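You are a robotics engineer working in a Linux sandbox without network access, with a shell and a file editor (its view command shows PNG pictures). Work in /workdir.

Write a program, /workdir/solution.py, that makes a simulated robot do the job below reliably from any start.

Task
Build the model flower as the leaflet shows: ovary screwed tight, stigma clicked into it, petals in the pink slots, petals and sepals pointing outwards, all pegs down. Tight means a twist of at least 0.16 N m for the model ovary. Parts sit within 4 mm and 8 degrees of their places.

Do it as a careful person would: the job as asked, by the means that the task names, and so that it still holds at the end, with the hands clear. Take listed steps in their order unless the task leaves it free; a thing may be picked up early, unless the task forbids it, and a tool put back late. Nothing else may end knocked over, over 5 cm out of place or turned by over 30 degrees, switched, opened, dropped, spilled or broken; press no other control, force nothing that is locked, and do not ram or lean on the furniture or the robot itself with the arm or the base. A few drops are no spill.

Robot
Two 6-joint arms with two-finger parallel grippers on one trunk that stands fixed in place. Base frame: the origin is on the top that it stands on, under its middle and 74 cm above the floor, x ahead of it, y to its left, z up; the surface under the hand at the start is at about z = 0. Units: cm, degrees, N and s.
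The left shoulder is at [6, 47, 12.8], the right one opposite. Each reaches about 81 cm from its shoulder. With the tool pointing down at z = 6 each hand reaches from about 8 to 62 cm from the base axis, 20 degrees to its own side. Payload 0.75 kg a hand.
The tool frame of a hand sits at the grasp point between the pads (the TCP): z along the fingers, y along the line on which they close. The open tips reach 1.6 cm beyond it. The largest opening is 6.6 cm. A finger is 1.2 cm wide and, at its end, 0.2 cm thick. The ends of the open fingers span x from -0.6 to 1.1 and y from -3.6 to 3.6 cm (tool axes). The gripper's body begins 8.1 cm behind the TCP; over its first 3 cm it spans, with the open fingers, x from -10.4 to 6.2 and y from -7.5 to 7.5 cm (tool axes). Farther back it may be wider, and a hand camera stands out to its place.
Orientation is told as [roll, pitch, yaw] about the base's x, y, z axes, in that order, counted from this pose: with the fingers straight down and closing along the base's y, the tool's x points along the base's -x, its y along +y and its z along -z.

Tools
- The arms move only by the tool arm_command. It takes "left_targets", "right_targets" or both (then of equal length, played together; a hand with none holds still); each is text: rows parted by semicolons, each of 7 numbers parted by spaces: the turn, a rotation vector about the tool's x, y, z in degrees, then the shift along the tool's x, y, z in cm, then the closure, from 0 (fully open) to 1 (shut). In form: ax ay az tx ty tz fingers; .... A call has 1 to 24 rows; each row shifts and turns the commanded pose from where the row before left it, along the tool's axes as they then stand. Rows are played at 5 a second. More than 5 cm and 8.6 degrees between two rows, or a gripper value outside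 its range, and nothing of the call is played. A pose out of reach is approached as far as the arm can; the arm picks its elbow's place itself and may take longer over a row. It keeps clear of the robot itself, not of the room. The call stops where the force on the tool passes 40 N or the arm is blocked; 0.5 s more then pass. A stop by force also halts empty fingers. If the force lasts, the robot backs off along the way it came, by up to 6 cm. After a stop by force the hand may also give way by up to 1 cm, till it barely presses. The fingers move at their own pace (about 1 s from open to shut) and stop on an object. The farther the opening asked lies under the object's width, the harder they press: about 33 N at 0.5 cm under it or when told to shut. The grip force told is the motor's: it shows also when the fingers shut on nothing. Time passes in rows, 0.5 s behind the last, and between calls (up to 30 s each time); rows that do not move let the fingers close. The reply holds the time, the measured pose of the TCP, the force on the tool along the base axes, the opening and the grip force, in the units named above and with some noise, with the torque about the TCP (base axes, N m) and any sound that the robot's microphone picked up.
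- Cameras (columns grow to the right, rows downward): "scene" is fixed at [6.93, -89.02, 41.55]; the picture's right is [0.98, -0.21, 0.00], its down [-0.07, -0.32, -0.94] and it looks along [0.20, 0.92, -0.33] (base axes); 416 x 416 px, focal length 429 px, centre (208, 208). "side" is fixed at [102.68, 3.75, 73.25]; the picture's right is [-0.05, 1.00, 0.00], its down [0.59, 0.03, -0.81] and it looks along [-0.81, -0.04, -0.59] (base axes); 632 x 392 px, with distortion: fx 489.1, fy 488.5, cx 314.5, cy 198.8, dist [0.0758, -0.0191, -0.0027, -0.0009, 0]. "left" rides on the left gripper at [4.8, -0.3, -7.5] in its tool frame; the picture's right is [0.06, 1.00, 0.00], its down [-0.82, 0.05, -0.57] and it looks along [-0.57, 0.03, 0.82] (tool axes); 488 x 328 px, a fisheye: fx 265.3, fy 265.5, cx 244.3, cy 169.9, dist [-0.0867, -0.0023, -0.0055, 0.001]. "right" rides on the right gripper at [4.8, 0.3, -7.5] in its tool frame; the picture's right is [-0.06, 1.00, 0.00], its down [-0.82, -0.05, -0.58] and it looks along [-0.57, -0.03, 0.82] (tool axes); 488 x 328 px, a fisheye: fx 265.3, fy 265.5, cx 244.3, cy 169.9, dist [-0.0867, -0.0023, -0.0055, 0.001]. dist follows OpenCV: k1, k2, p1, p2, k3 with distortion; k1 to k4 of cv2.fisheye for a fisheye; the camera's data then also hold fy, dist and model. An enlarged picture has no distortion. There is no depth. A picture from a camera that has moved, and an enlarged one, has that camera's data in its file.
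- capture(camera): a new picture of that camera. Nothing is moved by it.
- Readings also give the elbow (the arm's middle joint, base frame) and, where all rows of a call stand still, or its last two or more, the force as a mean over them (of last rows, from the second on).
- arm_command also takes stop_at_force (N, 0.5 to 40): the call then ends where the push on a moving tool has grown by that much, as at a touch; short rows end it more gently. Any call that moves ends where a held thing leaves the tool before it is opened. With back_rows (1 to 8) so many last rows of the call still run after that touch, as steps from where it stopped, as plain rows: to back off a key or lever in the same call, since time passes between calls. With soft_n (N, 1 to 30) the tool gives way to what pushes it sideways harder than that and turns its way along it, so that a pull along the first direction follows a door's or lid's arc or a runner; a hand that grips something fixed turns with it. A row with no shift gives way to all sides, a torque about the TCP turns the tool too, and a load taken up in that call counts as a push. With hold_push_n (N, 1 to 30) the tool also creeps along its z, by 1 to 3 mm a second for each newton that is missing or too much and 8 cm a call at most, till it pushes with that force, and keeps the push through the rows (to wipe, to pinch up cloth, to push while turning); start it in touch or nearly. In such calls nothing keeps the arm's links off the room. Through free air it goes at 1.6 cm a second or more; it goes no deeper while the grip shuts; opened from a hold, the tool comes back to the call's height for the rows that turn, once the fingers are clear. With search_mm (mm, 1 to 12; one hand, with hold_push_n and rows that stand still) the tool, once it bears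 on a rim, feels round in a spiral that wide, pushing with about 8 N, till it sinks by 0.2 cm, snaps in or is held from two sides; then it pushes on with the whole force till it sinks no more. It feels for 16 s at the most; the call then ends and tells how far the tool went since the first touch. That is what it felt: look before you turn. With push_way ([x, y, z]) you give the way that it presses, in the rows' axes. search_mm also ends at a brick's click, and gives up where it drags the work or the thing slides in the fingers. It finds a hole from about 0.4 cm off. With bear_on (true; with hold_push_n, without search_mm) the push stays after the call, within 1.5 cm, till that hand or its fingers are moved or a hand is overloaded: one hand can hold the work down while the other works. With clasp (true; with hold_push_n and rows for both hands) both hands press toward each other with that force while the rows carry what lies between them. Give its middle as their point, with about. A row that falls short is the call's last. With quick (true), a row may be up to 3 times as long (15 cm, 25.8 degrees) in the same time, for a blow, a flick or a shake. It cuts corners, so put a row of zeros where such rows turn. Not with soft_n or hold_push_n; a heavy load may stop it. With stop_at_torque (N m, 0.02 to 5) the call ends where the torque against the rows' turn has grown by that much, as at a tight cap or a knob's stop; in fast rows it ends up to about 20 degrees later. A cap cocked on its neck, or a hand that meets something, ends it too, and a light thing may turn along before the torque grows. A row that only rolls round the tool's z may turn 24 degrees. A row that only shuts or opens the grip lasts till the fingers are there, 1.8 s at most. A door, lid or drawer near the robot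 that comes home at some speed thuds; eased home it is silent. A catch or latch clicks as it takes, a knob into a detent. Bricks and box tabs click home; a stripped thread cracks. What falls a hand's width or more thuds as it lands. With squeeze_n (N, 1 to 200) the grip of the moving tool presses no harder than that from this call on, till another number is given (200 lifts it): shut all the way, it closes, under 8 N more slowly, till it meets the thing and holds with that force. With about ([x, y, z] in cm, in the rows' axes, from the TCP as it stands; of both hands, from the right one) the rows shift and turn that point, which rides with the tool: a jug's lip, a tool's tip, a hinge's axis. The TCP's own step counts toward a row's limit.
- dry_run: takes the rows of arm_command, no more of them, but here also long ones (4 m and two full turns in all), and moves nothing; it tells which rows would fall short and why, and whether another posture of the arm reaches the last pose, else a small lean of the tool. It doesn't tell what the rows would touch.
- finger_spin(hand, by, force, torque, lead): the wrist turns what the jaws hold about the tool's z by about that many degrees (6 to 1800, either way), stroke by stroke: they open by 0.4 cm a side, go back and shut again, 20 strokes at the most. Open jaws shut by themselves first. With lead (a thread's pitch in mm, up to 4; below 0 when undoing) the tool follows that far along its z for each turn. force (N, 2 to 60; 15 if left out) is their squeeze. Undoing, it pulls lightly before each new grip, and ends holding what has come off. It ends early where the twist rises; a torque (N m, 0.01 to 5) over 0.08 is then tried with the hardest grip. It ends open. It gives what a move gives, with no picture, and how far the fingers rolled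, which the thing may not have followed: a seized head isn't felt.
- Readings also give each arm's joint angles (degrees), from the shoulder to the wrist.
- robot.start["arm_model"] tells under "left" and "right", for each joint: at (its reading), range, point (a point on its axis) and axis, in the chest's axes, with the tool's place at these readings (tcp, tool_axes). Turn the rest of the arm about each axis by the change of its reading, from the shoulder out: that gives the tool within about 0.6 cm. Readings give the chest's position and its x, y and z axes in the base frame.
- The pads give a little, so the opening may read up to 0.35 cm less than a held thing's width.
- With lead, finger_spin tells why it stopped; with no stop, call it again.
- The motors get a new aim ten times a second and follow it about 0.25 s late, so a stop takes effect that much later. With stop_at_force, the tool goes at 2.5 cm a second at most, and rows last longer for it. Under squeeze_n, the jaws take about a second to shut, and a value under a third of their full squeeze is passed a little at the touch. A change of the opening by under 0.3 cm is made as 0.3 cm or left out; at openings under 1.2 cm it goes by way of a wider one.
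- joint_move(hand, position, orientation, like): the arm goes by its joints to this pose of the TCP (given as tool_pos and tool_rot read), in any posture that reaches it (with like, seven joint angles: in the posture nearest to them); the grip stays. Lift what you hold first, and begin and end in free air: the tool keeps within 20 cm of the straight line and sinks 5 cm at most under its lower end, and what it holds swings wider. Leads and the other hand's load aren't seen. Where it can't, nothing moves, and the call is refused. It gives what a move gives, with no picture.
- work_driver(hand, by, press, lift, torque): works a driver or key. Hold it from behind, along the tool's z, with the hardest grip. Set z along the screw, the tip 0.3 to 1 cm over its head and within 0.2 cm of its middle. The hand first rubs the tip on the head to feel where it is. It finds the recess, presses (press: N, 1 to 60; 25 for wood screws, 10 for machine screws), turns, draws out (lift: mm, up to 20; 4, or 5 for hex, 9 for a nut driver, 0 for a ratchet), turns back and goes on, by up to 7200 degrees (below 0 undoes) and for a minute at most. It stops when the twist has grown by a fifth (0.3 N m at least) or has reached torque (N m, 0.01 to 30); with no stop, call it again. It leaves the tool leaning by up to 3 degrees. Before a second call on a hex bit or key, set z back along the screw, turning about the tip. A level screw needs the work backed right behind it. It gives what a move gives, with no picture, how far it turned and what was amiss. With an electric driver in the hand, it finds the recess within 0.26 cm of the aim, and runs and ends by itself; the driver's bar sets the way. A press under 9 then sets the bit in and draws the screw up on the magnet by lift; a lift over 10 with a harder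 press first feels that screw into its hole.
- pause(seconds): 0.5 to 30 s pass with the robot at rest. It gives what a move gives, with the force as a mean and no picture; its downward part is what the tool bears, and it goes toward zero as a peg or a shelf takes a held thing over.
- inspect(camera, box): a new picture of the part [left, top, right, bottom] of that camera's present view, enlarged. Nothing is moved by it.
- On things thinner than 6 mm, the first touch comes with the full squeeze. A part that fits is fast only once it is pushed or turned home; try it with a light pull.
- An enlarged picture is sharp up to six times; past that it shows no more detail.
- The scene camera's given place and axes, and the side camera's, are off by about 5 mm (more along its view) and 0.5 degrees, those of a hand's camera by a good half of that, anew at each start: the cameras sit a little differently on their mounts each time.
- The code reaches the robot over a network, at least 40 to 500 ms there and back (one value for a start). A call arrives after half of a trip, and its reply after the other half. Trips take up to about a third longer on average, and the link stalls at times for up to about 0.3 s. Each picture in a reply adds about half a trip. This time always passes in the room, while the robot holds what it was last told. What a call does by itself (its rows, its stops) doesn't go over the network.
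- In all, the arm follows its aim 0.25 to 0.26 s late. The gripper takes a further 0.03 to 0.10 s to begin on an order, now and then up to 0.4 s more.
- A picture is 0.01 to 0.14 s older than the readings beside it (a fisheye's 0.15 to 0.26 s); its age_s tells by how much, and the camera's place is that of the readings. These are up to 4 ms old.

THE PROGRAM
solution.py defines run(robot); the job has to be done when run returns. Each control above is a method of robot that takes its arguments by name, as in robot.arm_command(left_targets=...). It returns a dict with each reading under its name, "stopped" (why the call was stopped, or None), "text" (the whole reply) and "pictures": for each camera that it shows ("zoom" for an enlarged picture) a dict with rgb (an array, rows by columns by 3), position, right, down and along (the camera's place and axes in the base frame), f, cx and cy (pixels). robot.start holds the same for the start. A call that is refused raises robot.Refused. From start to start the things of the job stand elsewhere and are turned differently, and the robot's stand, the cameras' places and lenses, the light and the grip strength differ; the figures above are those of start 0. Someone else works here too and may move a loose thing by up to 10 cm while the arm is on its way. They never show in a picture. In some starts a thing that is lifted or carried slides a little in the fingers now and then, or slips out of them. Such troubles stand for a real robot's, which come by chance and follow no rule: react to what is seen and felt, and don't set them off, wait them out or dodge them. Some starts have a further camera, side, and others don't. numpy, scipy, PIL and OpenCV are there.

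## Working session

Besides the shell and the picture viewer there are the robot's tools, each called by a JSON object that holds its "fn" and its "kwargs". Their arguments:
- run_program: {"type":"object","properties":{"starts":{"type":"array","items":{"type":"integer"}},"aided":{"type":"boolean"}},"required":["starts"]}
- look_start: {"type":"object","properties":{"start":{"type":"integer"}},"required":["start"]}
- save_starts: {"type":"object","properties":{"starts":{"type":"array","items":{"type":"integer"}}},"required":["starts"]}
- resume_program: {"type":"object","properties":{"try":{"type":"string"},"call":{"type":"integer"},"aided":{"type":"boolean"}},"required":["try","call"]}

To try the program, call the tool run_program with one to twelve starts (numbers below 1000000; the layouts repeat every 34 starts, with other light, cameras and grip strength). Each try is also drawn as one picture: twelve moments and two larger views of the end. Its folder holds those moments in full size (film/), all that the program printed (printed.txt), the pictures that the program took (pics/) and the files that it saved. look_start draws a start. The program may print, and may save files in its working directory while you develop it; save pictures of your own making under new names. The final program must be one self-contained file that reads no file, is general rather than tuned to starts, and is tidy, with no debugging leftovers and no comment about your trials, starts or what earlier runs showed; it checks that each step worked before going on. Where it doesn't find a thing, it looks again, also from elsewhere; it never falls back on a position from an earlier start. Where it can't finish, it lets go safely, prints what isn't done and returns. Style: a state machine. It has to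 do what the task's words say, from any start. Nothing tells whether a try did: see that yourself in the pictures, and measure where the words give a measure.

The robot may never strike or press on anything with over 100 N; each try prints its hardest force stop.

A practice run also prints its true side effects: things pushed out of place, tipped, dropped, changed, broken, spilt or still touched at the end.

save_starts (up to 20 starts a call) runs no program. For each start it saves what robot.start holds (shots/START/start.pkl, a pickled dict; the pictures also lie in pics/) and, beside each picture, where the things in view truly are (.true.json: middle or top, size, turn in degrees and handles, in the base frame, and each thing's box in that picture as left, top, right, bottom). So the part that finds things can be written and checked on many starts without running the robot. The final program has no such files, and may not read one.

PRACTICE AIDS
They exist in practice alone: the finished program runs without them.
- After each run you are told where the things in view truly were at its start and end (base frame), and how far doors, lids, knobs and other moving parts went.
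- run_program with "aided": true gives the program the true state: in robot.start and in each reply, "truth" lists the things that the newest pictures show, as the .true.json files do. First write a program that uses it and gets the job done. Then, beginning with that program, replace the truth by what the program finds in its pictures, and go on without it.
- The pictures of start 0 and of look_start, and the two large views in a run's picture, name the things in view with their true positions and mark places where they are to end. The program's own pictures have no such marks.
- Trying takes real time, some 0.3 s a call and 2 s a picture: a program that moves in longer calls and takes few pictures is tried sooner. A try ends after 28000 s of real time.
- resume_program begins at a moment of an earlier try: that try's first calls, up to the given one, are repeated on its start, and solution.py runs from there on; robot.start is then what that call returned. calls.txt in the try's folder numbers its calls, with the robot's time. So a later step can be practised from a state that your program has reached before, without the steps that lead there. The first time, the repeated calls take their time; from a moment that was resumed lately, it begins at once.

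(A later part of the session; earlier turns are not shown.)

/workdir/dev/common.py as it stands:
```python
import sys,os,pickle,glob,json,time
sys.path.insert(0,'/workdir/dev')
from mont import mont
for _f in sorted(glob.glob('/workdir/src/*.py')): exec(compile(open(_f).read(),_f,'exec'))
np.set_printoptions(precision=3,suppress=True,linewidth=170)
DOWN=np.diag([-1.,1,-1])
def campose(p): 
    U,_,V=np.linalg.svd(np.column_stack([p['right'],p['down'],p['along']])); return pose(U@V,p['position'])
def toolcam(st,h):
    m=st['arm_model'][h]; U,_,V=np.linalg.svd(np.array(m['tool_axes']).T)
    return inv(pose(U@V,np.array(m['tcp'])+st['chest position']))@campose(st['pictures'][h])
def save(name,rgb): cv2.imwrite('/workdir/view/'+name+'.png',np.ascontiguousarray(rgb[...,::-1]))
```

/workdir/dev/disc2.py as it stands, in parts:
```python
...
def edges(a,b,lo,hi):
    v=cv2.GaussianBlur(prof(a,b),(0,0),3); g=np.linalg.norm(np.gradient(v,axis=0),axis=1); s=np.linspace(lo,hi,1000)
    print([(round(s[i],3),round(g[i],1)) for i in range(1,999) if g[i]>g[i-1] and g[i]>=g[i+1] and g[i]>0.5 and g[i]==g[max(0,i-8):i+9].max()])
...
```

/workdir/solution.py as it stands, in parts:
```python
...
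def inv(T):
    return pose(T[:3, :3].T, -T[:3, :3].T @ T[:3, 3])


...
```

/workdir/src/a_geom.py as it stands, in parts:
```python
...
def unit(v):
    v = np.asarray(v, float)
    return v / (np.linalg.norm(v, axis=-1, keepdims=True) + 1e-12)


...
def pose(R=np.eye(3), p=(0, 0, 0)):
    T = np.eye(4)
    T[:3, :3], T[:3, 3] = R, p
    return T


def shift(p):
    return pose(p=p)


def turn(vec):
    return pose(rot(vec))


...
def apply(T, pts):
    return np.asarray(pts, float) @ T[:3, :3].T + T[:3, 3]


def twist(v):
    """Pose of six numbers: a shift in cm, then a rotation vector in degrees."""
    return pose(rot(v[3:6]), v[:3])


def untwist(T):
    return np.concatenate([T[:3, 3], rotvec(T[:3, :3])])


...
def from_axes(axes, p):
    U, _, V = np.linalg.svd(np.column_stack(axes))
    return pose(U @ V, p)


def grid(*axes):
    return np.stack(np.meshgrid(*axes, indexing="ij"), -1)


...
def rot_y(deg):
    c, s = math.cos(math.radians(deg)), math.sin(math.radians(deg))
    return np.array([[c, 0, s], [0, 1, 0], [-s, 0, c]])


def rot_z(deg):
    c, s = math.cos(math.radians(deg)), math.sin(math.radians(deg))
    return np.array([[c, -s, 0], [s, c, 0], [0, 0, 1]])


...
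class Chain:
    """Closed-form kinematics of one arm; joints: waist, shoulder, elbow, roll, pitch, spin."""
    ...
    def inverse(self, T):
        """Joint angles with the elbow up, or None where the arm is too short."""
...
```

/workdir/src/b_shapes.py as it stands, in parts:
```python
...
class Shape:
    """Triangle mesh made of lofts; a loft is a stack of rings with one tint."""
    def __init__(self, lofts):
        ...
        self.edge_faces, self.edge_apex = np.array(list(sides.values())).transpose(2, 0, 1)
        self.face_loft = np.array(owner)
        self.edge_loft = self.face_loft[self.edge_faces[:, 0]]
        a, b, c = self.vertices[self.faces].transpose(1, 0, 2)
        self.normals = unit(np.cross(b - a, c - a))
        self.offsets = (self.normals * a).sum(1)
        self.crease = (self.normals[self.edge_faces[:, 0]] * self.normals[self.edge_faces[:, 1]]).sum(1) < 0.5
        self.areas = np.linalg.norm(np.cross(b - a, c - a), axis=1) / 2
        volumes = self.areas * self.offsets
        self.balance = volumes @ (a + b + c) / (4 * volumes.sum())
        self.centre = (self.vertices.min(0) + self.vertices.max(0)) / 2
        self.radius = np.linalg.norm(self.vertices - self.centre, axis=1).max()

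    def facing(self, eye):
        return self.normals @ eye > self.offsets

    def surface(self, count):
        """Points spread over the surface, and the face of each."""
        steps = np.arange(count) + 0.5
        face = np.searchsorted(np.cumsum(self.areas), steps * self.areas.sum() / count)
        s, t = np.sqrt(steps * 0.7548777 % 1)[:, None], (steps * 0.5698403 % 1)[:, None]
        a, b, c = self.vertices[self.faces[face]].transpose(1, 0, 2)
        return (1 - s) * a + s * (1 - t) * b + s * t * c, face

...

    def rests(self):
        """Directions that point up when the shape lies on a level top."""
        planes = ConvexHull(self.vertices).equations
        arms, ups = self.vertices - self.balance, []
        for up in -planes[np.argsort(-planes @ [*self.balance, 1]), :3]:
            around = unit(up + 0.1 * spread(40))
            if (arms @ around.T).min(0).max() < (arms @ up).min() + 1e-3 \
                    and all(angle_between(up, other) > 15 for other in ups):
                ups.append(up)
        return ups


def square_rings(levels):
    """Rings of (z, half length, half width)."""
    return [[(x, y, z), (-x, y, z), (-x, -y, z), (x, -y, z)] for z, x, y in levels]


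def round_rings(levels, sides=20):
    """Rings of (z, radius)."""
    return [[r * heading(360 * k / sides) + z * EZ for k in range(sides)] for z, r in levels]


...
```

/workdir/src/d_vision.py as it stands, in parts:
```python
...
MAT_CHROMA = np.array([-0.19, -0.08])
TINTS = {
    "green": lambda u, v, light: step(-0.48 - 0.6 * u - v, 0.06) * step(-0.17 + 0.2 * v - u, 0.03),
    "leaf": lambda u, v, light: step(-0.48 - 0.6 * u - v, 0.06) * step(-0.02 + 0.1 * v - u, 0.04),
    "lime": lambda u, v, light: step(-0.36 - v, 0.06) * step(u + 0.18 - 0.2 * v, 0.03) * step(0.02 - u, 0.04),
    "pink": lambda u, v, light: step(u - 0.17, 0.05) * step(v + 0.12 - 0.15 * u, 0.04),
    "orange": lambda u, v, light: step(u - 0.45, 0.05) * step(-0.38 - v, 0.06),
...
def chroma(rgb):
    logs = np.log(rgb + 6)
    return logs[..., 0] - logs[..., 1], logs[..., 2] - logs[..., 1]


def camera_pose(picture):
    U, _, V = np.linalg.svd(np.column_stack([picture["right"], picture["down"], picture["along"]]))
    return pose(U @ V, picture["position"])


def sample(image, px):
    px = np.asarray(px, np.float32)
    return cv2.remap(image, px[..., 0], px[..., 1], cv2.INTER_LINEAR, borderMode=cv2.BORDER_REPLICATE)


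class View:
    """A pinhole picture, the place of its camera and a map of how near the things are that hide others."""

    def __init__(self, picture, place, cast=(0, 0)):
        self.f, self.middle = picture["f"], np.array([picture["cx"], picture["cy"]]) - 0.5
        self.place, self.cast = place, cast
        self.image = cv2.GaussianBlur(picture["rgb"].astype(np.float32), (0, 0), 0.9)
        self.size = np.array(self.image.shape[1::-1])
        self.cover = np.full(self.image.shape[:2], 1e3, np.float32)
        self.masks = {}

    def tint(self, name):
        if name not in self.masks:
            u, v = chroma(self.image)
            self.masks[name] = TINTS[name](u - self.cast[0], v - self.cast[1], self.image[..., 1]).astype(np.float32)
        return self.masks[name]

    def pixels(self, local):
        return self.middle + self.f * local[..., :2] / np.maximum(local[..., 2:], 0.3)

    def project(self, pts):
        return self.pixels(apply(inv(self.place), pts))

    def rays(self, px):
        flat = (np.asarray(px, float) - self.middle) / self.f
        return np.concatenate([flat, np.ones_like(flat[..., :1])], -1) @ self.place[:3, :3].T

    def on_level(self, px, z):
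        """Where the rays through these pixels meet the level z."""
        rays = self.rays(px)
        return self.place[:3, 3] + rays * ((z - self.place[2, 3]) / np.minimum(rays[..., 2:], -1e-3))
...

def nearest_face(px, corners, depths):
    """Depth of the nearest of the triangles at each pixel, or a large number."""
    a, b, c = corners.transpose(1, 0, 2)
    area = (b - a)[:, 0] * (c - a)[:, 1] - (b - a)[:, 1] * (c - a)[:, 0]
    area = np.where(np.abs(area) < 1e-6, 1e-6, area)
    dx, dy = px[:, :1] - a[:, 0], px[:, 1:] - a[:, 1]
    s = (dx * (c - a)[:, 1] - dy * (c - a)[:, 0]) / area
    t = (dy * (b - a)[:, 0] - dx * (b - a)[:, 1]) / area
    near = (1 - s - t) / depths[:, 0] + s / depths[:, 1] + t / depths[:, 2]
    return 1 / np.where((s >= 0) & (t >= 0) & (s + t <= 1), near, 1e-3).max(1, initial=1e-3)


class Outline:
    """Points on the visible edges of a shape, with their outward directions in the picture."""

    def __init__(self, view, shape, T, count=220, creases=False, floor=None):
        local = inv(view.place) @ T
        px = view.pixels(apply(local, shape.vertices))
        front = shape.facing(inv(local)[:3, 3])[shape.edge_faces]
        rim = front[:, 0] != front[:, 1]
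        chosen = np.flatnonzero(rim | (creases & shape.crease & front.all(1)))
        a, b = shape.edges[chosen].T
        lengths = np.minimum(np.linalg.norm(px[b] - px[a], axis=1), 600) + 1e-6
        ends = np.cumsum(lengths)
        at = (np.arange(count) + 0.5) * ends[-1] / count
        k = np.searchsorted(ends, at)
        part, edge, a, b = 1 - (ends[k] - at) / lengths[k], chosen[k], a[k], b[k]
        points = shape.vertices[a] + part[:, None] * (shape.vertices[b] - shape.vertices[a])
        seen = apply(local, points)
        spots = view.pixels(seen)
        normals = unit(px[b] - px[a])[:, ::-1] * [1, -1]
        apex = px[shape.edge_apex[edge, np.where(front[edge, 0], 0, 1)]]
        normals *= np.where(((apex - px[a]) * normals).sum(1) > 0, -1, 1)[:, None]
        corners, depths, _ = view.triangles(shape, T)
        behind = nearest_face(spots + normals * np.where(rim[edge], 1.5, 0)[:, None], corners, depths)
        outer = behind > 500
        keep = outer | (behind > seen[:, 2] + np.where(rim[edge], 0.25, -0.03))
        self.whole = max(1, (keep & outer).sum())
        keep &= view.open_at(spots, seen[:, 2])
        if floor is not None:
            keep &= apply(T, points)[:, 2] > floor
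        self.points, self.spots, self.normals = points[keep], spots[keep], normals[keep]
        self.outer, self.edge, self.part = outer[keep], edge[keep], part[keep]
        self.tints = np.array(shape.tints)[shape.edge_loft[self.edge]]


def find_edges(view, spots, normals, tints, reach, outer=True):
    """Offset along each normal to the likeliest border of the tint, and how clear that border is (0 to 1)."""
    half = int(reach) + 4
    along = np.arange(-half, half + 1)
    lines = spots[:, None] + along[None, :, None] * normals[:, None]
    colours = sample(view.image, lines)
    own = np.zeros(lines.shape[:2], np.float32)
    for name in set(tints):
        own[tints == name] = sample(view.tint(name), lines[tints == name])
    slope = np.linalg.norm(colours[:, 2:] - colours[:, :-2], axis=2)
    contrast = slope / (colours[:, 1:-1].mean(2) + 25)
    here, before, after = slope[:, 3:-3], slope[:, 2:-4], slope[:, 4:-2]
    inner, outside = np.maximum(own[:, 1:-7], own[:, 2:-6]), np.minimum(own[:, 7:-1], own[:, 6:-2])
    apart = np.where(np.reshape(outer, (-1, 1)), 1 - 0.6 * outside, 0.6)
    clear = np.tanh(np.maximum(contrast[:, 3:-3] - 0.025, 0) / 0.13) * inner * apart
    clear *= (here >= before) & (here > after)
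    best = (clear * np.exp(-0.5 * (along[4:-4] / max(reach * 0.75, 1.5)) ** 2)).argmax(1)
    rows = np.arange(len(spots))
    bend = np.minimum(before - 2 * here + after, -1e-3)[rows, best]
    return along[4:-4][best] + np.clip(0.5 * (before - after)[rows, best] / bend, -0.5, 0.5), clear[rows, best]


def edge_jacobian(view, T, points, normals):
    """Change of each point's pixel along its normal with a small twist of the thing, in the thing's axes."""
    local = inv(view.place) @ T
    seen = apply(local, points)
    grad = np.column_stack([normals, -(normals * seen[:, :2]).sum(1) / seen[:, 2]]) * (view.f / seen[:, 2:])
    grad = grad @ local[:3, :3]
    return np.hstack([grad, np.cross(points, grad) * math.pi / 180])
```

View /workdir/view/a.png

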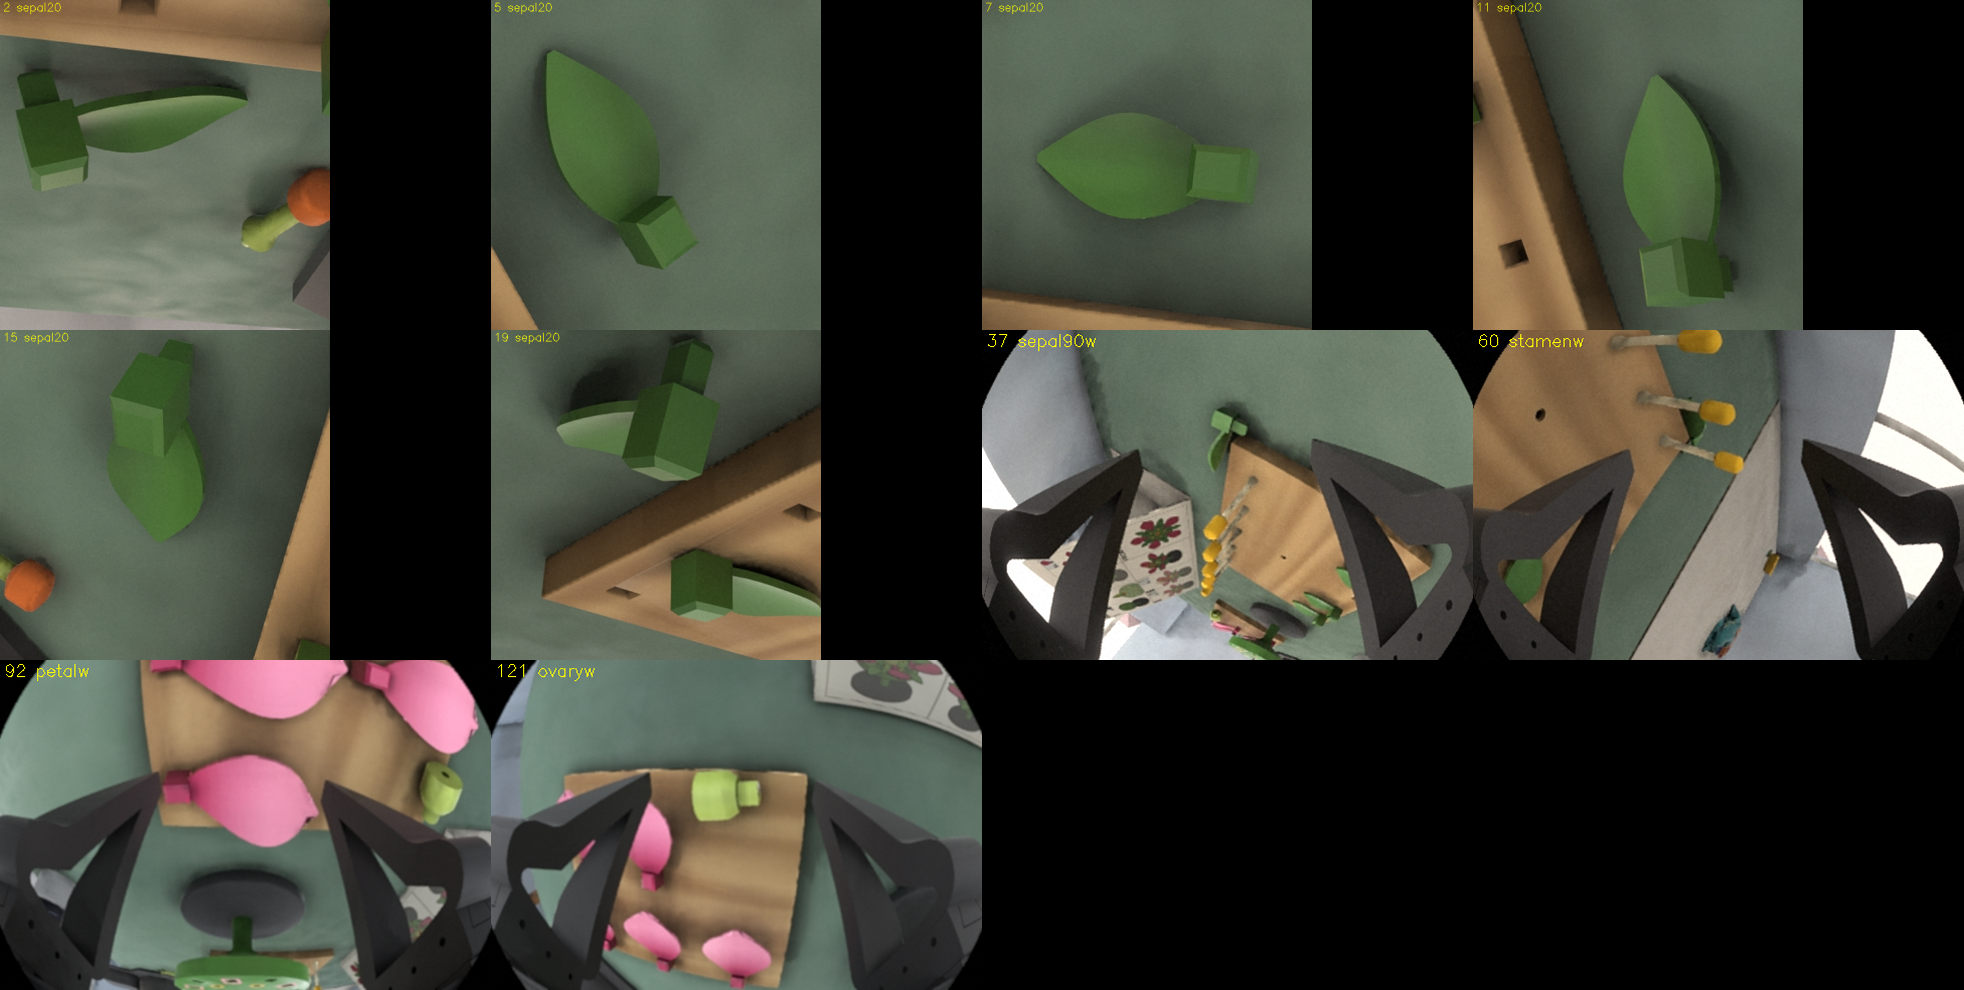

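```bash
cd /workdir
python3 - <<'E'
s=open('src/b_shapes.py').read()
a=s.index("\n    def rests(self):"); b=s.index("\n\ndef square_rings")
s=s[:a]+s[b:]
s=s.replace('''        volumes = self.areas * self.offsets
        self.balance = volumes @ (a + b + c) / (4 * volumes.sum())
''','')
s=s.replace('''    def surface(self, count):
        """Points spread over the surface, and the face of each."""
        steps = np.arange(count) + 0.5
        face = np.searchsorted(np.cumsum(self.areas), steps * self.areas.sum() / count)
''','''    def surface(self, count, tint=None):
        """Points spread over the surface, or over its part of one tint, and the face of each."""
        steps = np.arange(count) + 0.5
        ends = np.cumsum(self.areas * (tint is None or np.array(self.tints)[self.face_loft] == tint))
        face = np.searchsorted(ends, steps * ends[-1] / count)
''')
s=s.replace('''def round_rings(''','''def box_rings(x0, x1, y0, y1, z0, z1):
    return [[(x1, y1, z), (x0, y1, z), (x0, y0, z), (x1, y0, z)] for z in (z0, z1)]


def round_rings(''')
open('src/b_shapes.py','w').write(s)
E
cat >> src/c_parts.py <<'E'

DISC_LEVEL = 11.2
BOARD_LEVEL = 1.8
SPOKES = [turn([0, 0, 72 * k]) for k in range(5)]
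STAMEN_SEATS = [spoke @ shift([3.3, 0, 0]) for spoke in SPOKES]
SEPAL_SEATS = [spoke @ shift([5.7, 0, 0]) for spoke in SPOKES]
PETAL_SEATS = [spoke @ turn([0, 0, 36]) @ shift([5.0, 0, 0]) for spoke in SPOKES]
MARKS = Shape([(apply(seat, round_rings([(0, 0.69), (0.004, 0.69)], 14)), "yellow") for seat in STAMEN_SEATS]
              + [(apply(seat, square_rings([(0, 0.956, 0.805), (0.004, 0.956, 0.805)])), "pink")
                 for seat in PETAL_SEATS])
DISC = Shape([(round_rings([(-2, 7), (0, 7)], 48), "green")])
FOOT = Shape([(round_rings([(-DISC_LEVEL, 7.5), (-9, 7.5), (-9, 1.2), (-2, 1.2)], 24), "green")])
STUD = Shape([(round_rings([(0, 0.4), (0.75, 0.4), (1.3, 0.3)], 10), "steel")])
BOARD = Shape([(square_rings([(-BOARD_LEVEL, 11.3, 12.8), (0, 11.3, 12.8)]), "wood")])

# Cross sections of a finger in the tool's axes: z, least x, most x, inner y and outer y, from half the opening.
FINGER = np.array([(-8.1, -2.5, 2.9, 0.8, 2.6), (-7.0, -2.5, 2.9, 0.8, 2.6), (-5.6, -2.66, 2.9, 0.79, 2.6),
                   (-4.2, -2.36, 1.97, 0.61, 2.64), (-1.5, -1.33, 1.42, 0.31, 1.51), (1.6, -0.15, 0.85, 0, 0.13)])
FINGERS = {side: Shape([([[(x1, side * yi, z), (x0, side * yi, z), (x0, side * yo, z), (x1, side * yo, z)]
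                          for z, x0, x1, yi, yo in FINGER[1:]], "dark")]) for side in (1, -1)}
TIP = np.array([0.35, 0, 1.6])
# Boxes round the rail, the camera, the housing and the wrist: least x, most x, half y, least z, most z.
HAND_BOXES = np.array([(-2.8, 2.9, 7.5, -11.2, -8.1), (2.5, 6.4, 1.5, -11, -7.0), (-11.5, -2.5, 3.7, -15.5, -8.1),
                       (-3.8, 3.8, 4.0, -25, -11)])


def fingers_at(tool, opening):
    return [(shape, tool @ shift([0, side * opening / 2, 0])) for side, shape in FINGERS.items()]
E
python3 - <<'E'
s=open('/workdir/src/d_vision.py').read()
a=s.index("def camera_pose"); b=s.index("def nearest_face"); c=s.index("class Outline"); d=s.index("def find_edges")
head=s[:a]; near=s[b:c]; rest=s[d:]
view='''def camera_pose(picture):
    return from_axes([picture["right"], picture["down"], picture["along"]], picture["position"])


def lens_matrix(picture):
    return np.array([[picture["f"], 0, picture["cx"] - 0.5], [0, picture["fy"], picture["cy"] - 0.5], [0, 0, 1]])


def straightened(picture, f=340, width=900, height=560):
    """A fisheye picture as a pinhole camera would have taken it."""
    pinhole = dict(f=f, fy=f, cx=width / 2, cy=height / 2)
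    maps = cv2.fisheye.initUndistortRectifyMap(lens_matrix(picture), np.array(picture["dist"]), np.eye(3),
                                               lens_matrix(pinhole), (width, height), cv2.CV_32FC1)
    return dict(pinhole, rgb=cv2.remap(picture["rgb"], *maps, cv2.INTER_CUBIC))


def colour_cast(rgb):
    """How far the mat's colour in this picture lies from its usual one."""
    u, v = chroma(cv2.GaussianBlur(rgb.astype(np.float32), (0, 0), 1.5))
    cast = np.zeros(2)
    for radius in (0.16, 0.12, 0.08, 0.06):
        mat = np.hypot(u - MAT_CHROMA[0] - cast[0], v - MAT_CHROMA[1] - cast[1]) < radius
        mat &= u < -0.09
        if mat.any():
            cast = np.array([np.median(u[mat]), np.median(v[mat])]) - MAT_CHROMA
    return cast


def sample(image, px):
    return cv2.remap(image, np.ascontiguousarray(px, np.float32), None, cv2.INTER_LINEAR)


class View:
    """A pinhole picture, the place of its camera, and the fingers that stand in its way."""

    def __init__(self, picture, place, cast, blockers=()):
        self.f, self.middle = picture["f"], np.array([picture["cx"], picture["cy"]]) - 0.5
        self.place, self.cast, self.blockers = place, cast, list(blockers)
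        self.image = cv2.GaussianBlur(picture["rgb"].astype(np.float32), (0, 0), 0.9)
        self.size = np.array(self.image.shape[1::-1])
        self.masks = {}

    def tint(self, name):
        if name not in self.masks:
            u, v = chroma(self.image)
            self.masks[name] = TINTS[name](u - self.cast[0], v - self.cast[1], self.image[..., 1]).astype(np.float32)
        return self.masks[name]

    def pixels(self, local):
        return self.middle + self.f * local[..., :2] / np.maximum(local[..., 2:], 0.3)

    def project(self, pts):
        return self.pixels(apply(inv(self.place), pts))

    def scale(self, point):
        """Pixels to a centimetre at this point."""
        return self.f / max(3.0, apply(inv(self.place), point)[2])

    def inside(self, px, margin=2):
        return ((px >= margin) & (px < self.size - 1 - margin)).all(-1)

    def triangles(self, things):
        """Pixels and depths of the corners of the faces that the posed shapes turn to the camera."""
        found = [np.zeros((0, 3, 3))]
        for shape, T in things:
            local = inv(self.place) @ T
            corners = apply(local, shape.vertices)[shape.faces[shape.facing(inv(local)[:3, 3])]]
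            found.append(corners[corners[..., 2].min(1) > 0.3])
        corners = np.vstack(found)
        return self.pixels(corners), corners[..., 2]

    def silhouette(self, things, grow=0):
        mask = np.zeros(self.image.shape[:2], np.uint8)
        for corners in np.round(self.triangles(things)[0] * 8).astype(np.int32):
            cv2.fillConvexPoly(mask, corners, 1, shift=3)
        return cv2.dilate(mask, np.ones((2 * grow + 1, 2 * grow + 1), np.uint8)) > 0


'''
near=near.replace('''    a, b, c = corners.transpose(1, 0, 2)
    area''','''    close = ((corners.max(1) > px.min(0, initial=1e9)) & (corners.min(1) < px.max(0, initial=-1e9))).all(1)
    a, b, c = corners[close].transpose(1, 0, 2)
    depths = depths[close]
    area''')
outline='''class Outline:
    """Points on the visible edges of a shape, with their outward directions in the picture."""

    def __init__(self, view, shape, T, hiding, count=160, creases=False):
        local = inv(view.place) @ T
        px = view.pixels(apply(local, shape.vertices))
        front = shape.facing(inv(local)[:3, 3])[shape.edge_faces]
        rim = front[:, 0] != front[:, 1]
        chosen = np.flatnonzero(rim | (creases & shape.crease & front.all(1)))
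        if not len(chosen):
            chosen = np.arange(len(shape.edges))
        a, b = shape.edges[chosen].T
        lengths = np.minimum(np.linalg.norm(px[b] - px[a], axis=1), 600) + 1e-6
        ends = np.cumsum(lengths)
        at = (np.arange(count) + 0.5) * ends[-1] / count
        k = np.searchsorted(ends, at)
        part, edge, a, b = 1 - (ends[k] - at) / lengths[k], chosen[k], a[k], b[k]
        points = shape.vertices[a] + part[:, None] * (shape.vertices[b] - shape.vertices[a])
        seen = apply(local, points)
        spots = view.pixels(seen)
        normals = unit(px[b] - px[a])[:, ::-1] * [1, -1]
        apex = px[shape.edge_apex[edge, np.where(front[edge, 0], 0, 1)]]
        normals *= np.where(((apex - px[a]) * normals).sum(1) > 0, -1, 1)[:, None]
        behind = nearest_face(spots + normals * np.where(rim[edge], 1.5, 0)[:, None], *view.triangles([(shape, T)]))
        outer = behind > 500
        keep = outer | (behind > seen[:, 2] + np.where(rim[edge], 0.25, -0.03))
        self.whole = max(1, outer.sum())
        keep &= view.inside(spots, 4) & (seen[:, 2] > 2)
        margin = normals * (1.5 + 0.06 * view.f / np.maximum(seen[:, 2:], 2))
        for side in (margin, -margin):
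            keep[keep] = nearest_face((spots + side)[keep], *hiding) > seen[keep, 2] - 0.3
        self.points, self.spots, self.normals, self.outer = points[keep], spots[keep], normals[keep], outer[keep]
        self.tints = np.array(shape.tints)[shape.edge_loft[edge[keep]]]


'''
fit='''

class Fit:
    """The pose of a rigid group of shapes that suits the edges in some views best.

    quality is the share of the visible outline that lies on edges, seen the share of the outline that is visible.
    reach is how far off the guess may be, in cm; doubt holds the guess's spread along and about its axes;
    play is how far the views may disagree with each other, in cm; others are posed shapes that may hide this one.
    """

    def __init__(self, shapes, guess, views, reach, doubt=(1, 1, 1, 20, 20, 20), others=(), play=0.0, steps=9):
        self.pose, slips = guess, np.zeros((len(views), 2))
        hiding = [view.triangles([*others, *view.blockers]) for view in views]
        for k in range(steps + 1):
            sigma = np.concatenate([doubt, np.full(slips.size, play + 1e-4)])
            H = np.diag(1 / sigma ** 2)
            g = -H @ np.concatenate([untwist(inv(guess) @ self.pose), slips.ravel()])
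            hits = visible = whole = 0
            for i, (view, shape) in itertools.product(enumerate(views), shapes) and \\
                    [(i, (view, shape)) for i, view in enumerate(views) for shape in shapes]:
                pass
'''
fit='''

class Fit:
    """The pose of a rigid group of shapes that best suits the edges in some views.

    reach: how far off the guess may be, in cm. doubt: the guess's spread along and about its own axes.
    others: posed shapes that may hide this one. play: how far the views may disagree with each other, in cm.
    The result has the share of the outline that is visible (seen) and the share of that on edges (quality).
    """

    def __init__(self, shapes, guess, views, reach, doubt=(1, 1, 1, 20, 20, 20), others=(), play=0.0, steps=9):
        self.shapes, self.views, self.pose = shapes, views, guess
        self.hiding = [view.triangles([*others, *view.blockers]) for view in views]
        self.slips = np.zeros((len(views), 2))
        prior = np.diag(1 / np.concatenate([doubt, np.full(self.slips.size, play + 1e-4)]) ** 2)
        for k in range(steps):
            H, g = self.measure(reach * (0.04 / reach) ** (max(0, k - 1) / (steps - 2)))
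            state = np.concatenate([untwist(inv(guess) @ self.pose), self.slips.ravel()])
            change = np.linalg.solve(H + prior, g - prior @ state)
            self.pose = self.pose @ twist(change[:6])
            self.slips += change[6:].reshape(-1, 2)
        self.measure(0.04)

    def measure(self, reach):
        """Normal equations from the edges within reach of the outline."""
        size = 6 + self.slips.size
        H, g, hits, visible, whole = np.zeros((size, size)), np.zeros(size), 0, 0, 0
        for (i, view), shape in itertools.product(enumerate(self.views), self.shapes):
            scale = view.scale(apply(self.pose, shape.centre))
            pixels = max(2.0, reach * scale)
            outline = Outline(view, shape, self.pose, self.hiding[i], creases=reach < 0.15)
            whole += outline.whole
            if len(outline.spots) < 4:
                continue
            spots = outline.spots + self.slips[i] * scale
            offsets, clear = find_edges(view, spots, outline.normals, outline.tints, pixels, outline.outer)
            J = np.zeros((len(spots), size))
            J[:, :6] = edge_jacobian(view, self.pose, outline.points, outline.normals)
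            J[:, 6 + 2 * i:8 + 2 * i] = outline.normals * scale
            weights = 0.4 * clear / (max(0.7, pixels / 3) ** 2 + offsets ** 2)
            H += J.T @ (J * weights[:, None])
            g += J.T @ (weights * offsets)
            hits += (outline.outer & (clear > 0.08) & (np.abs(offsets) < 1 + 0.02 * scale)).sum()
            visible += outline.outer.sum()
        self.quality, self.seen = hits / max(visible, 20), visible / whole
        return H, g
'''
open('/workdir/src/d_vision.py','w').write(head+view+near+outline+rest.rstrip()+'\n'+fit)
E
cat > dev/views.py <<'E'
# offline choice of survey viewpoints
from common import *
st=pickle.load(open('shots/0/start.pkl','rb')); h='right'; ch=Chain(h,st); tc=toolcam(st,h)
P=grid(np.arange(0,54,2.),np.arange(-56,7,2.),[1.5]).reshape(-1,3); P=P[np.linalg.norm(P[:,:2]-[6,-47],axis=1)>9]; P=P[np.linalg.norm(P[:,:2],axis=1)>6]
W=np.where((P[:,0]>48)|(P[:,1]<-50)|(P[:,1]>-8),0.4,1)
v=View(straightened(st['pictures'][h]),tc,(0,0)); C=[]
lit=v.image.sum(2)>12
for op in (6.6,):
  blk=v.silhouette(fingers_at(np.eye(4),op),8)|~lit
  for x,y,z,yaw,tilt in itertools.product(range(14,46,5),range(-46,-9,6),(22,26,30),range(-180,180,20),(-30,-15,0,15)):
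    T=pose(rot_z(yaw)@rot_y(tilt)@FINGERS_DOWN,[x,y,z]); q=ch.inverse(T)
    if q is None or q[2]<35 or q[2]>150 or not 20<q[4]<116 or abs(q[5])>150 or abs(q[3])>50 or q[1]<-60: continue
    if np.linalg.norm(T[:2,3]-[6,-47])<22: continue
    v.place=T@tc; px=v.project(P); ok=v.inside(px,12); ij=np.clip(px,0,v.size-1).astype(int); ok&=~blk[ij[:,1],ij[:,0]]
    d=v.place[:3,3]-P; L=np.linalg.norm(d,axis=1); d=d/L[:,None]
    ok&=(apply(inv(v.place),P)[:,2]>0.62*L)
    C.append(((x,y,z,yaw,tilt),q,ok*np.clip((58-L)/18,0,1)*np.clip((d[:,2]-.5)/.2,0,1),d))
print(len(C)); Wt=np.array([c[2] for c in C]); D=np.array([c[3] for c in C]); Q=np.array([c[1] for c in C])
def score(sel):
    w=np.stack([Wt]+[np.broadcast_to(Wt[s],Wt.shape) for s in sel]); n=w.sum(0)
    m=(Wt[...,None]*D+sum(Wt[s][:,None]*D[s] for s in sel)); sp=np.sqrt(np.maximum(n*n-(m*m).sum(2),0))
    return ((1-np.exp(-n/1.2)+1-np.exp(-sp/.6))*W).sum(1)/W.sum()-2e-4*np.abs(Q[:,5]-Q[sel,5].mean() if sel else 0)
for K in (5,):
    sel=[]
    for k in range(K): sel.append(int(score(sel).argmax()))
    for it in range(3):
        for k in range(K): o=sel[:k]+sel[k+1:]; s=score(o); sel[k]=int(s.argmax())
    print(K,s.max())
    for s in sel: print(C[s][0],C[s][1].round())
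    n=Wt[sel].sum(0); M=np.full((32,27),' ')
    for p,k in zip(P,n): M[int((p[1]+56)/2),int(p[0]/2)]=str(int(round(k)))
    print('\n'.join(''.join(r) for r in M.T))
E
time python3 dev/views.py
```

```text
6320
5 1.5991319302457505
(29, -46, 22, 120, 15) [  15.  -28.  120.  -15.   85. -104.]
(14, -22, 26, 0, 15) [ 62. -14. 101.  13. 101.  64.]
(34, -40, 26, 80, 15) [ 23.  -9.  95. -13. 102. -59.]
(14, -22, 26, 40, 15) [ 67. -10.  96.   7. 107.  28.]
(39, -10, 26, -180, 15) [  53.   23.   53.  -12.   95. -129.]
10      12222211111111111       
1        22222332222222222     0
1        22324333333222222     1
          234443333333222111 111
2        24444333333332222221111
2        44444333333332222222211
22      444443443333333222222221
222    3444443344433333322222221
22212334443333344443332233222222
22233343333333334444332222232222
12232333333233334444432222222212
11233333333233333444444332222221
11233333332332234555444332222221
11233333333433344555444332222211
12333333334433334455544432222211
11333333334333334455544432222111
11333333443333334445544442222110
11233333444432222334444332222100
12223333433333332334443333222100
02222333333333333444433333222111
02222333333333333443333333222111
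01222233333333333333333332221111
11222223333333333333333322211111
11122222222332233233332222221111
11122222122233222233222222211111
11112222112222322222222222111111
11112222111111121112222211111111
real	0m6.448s
user	0m4.856s
sys	0m1.758s
```

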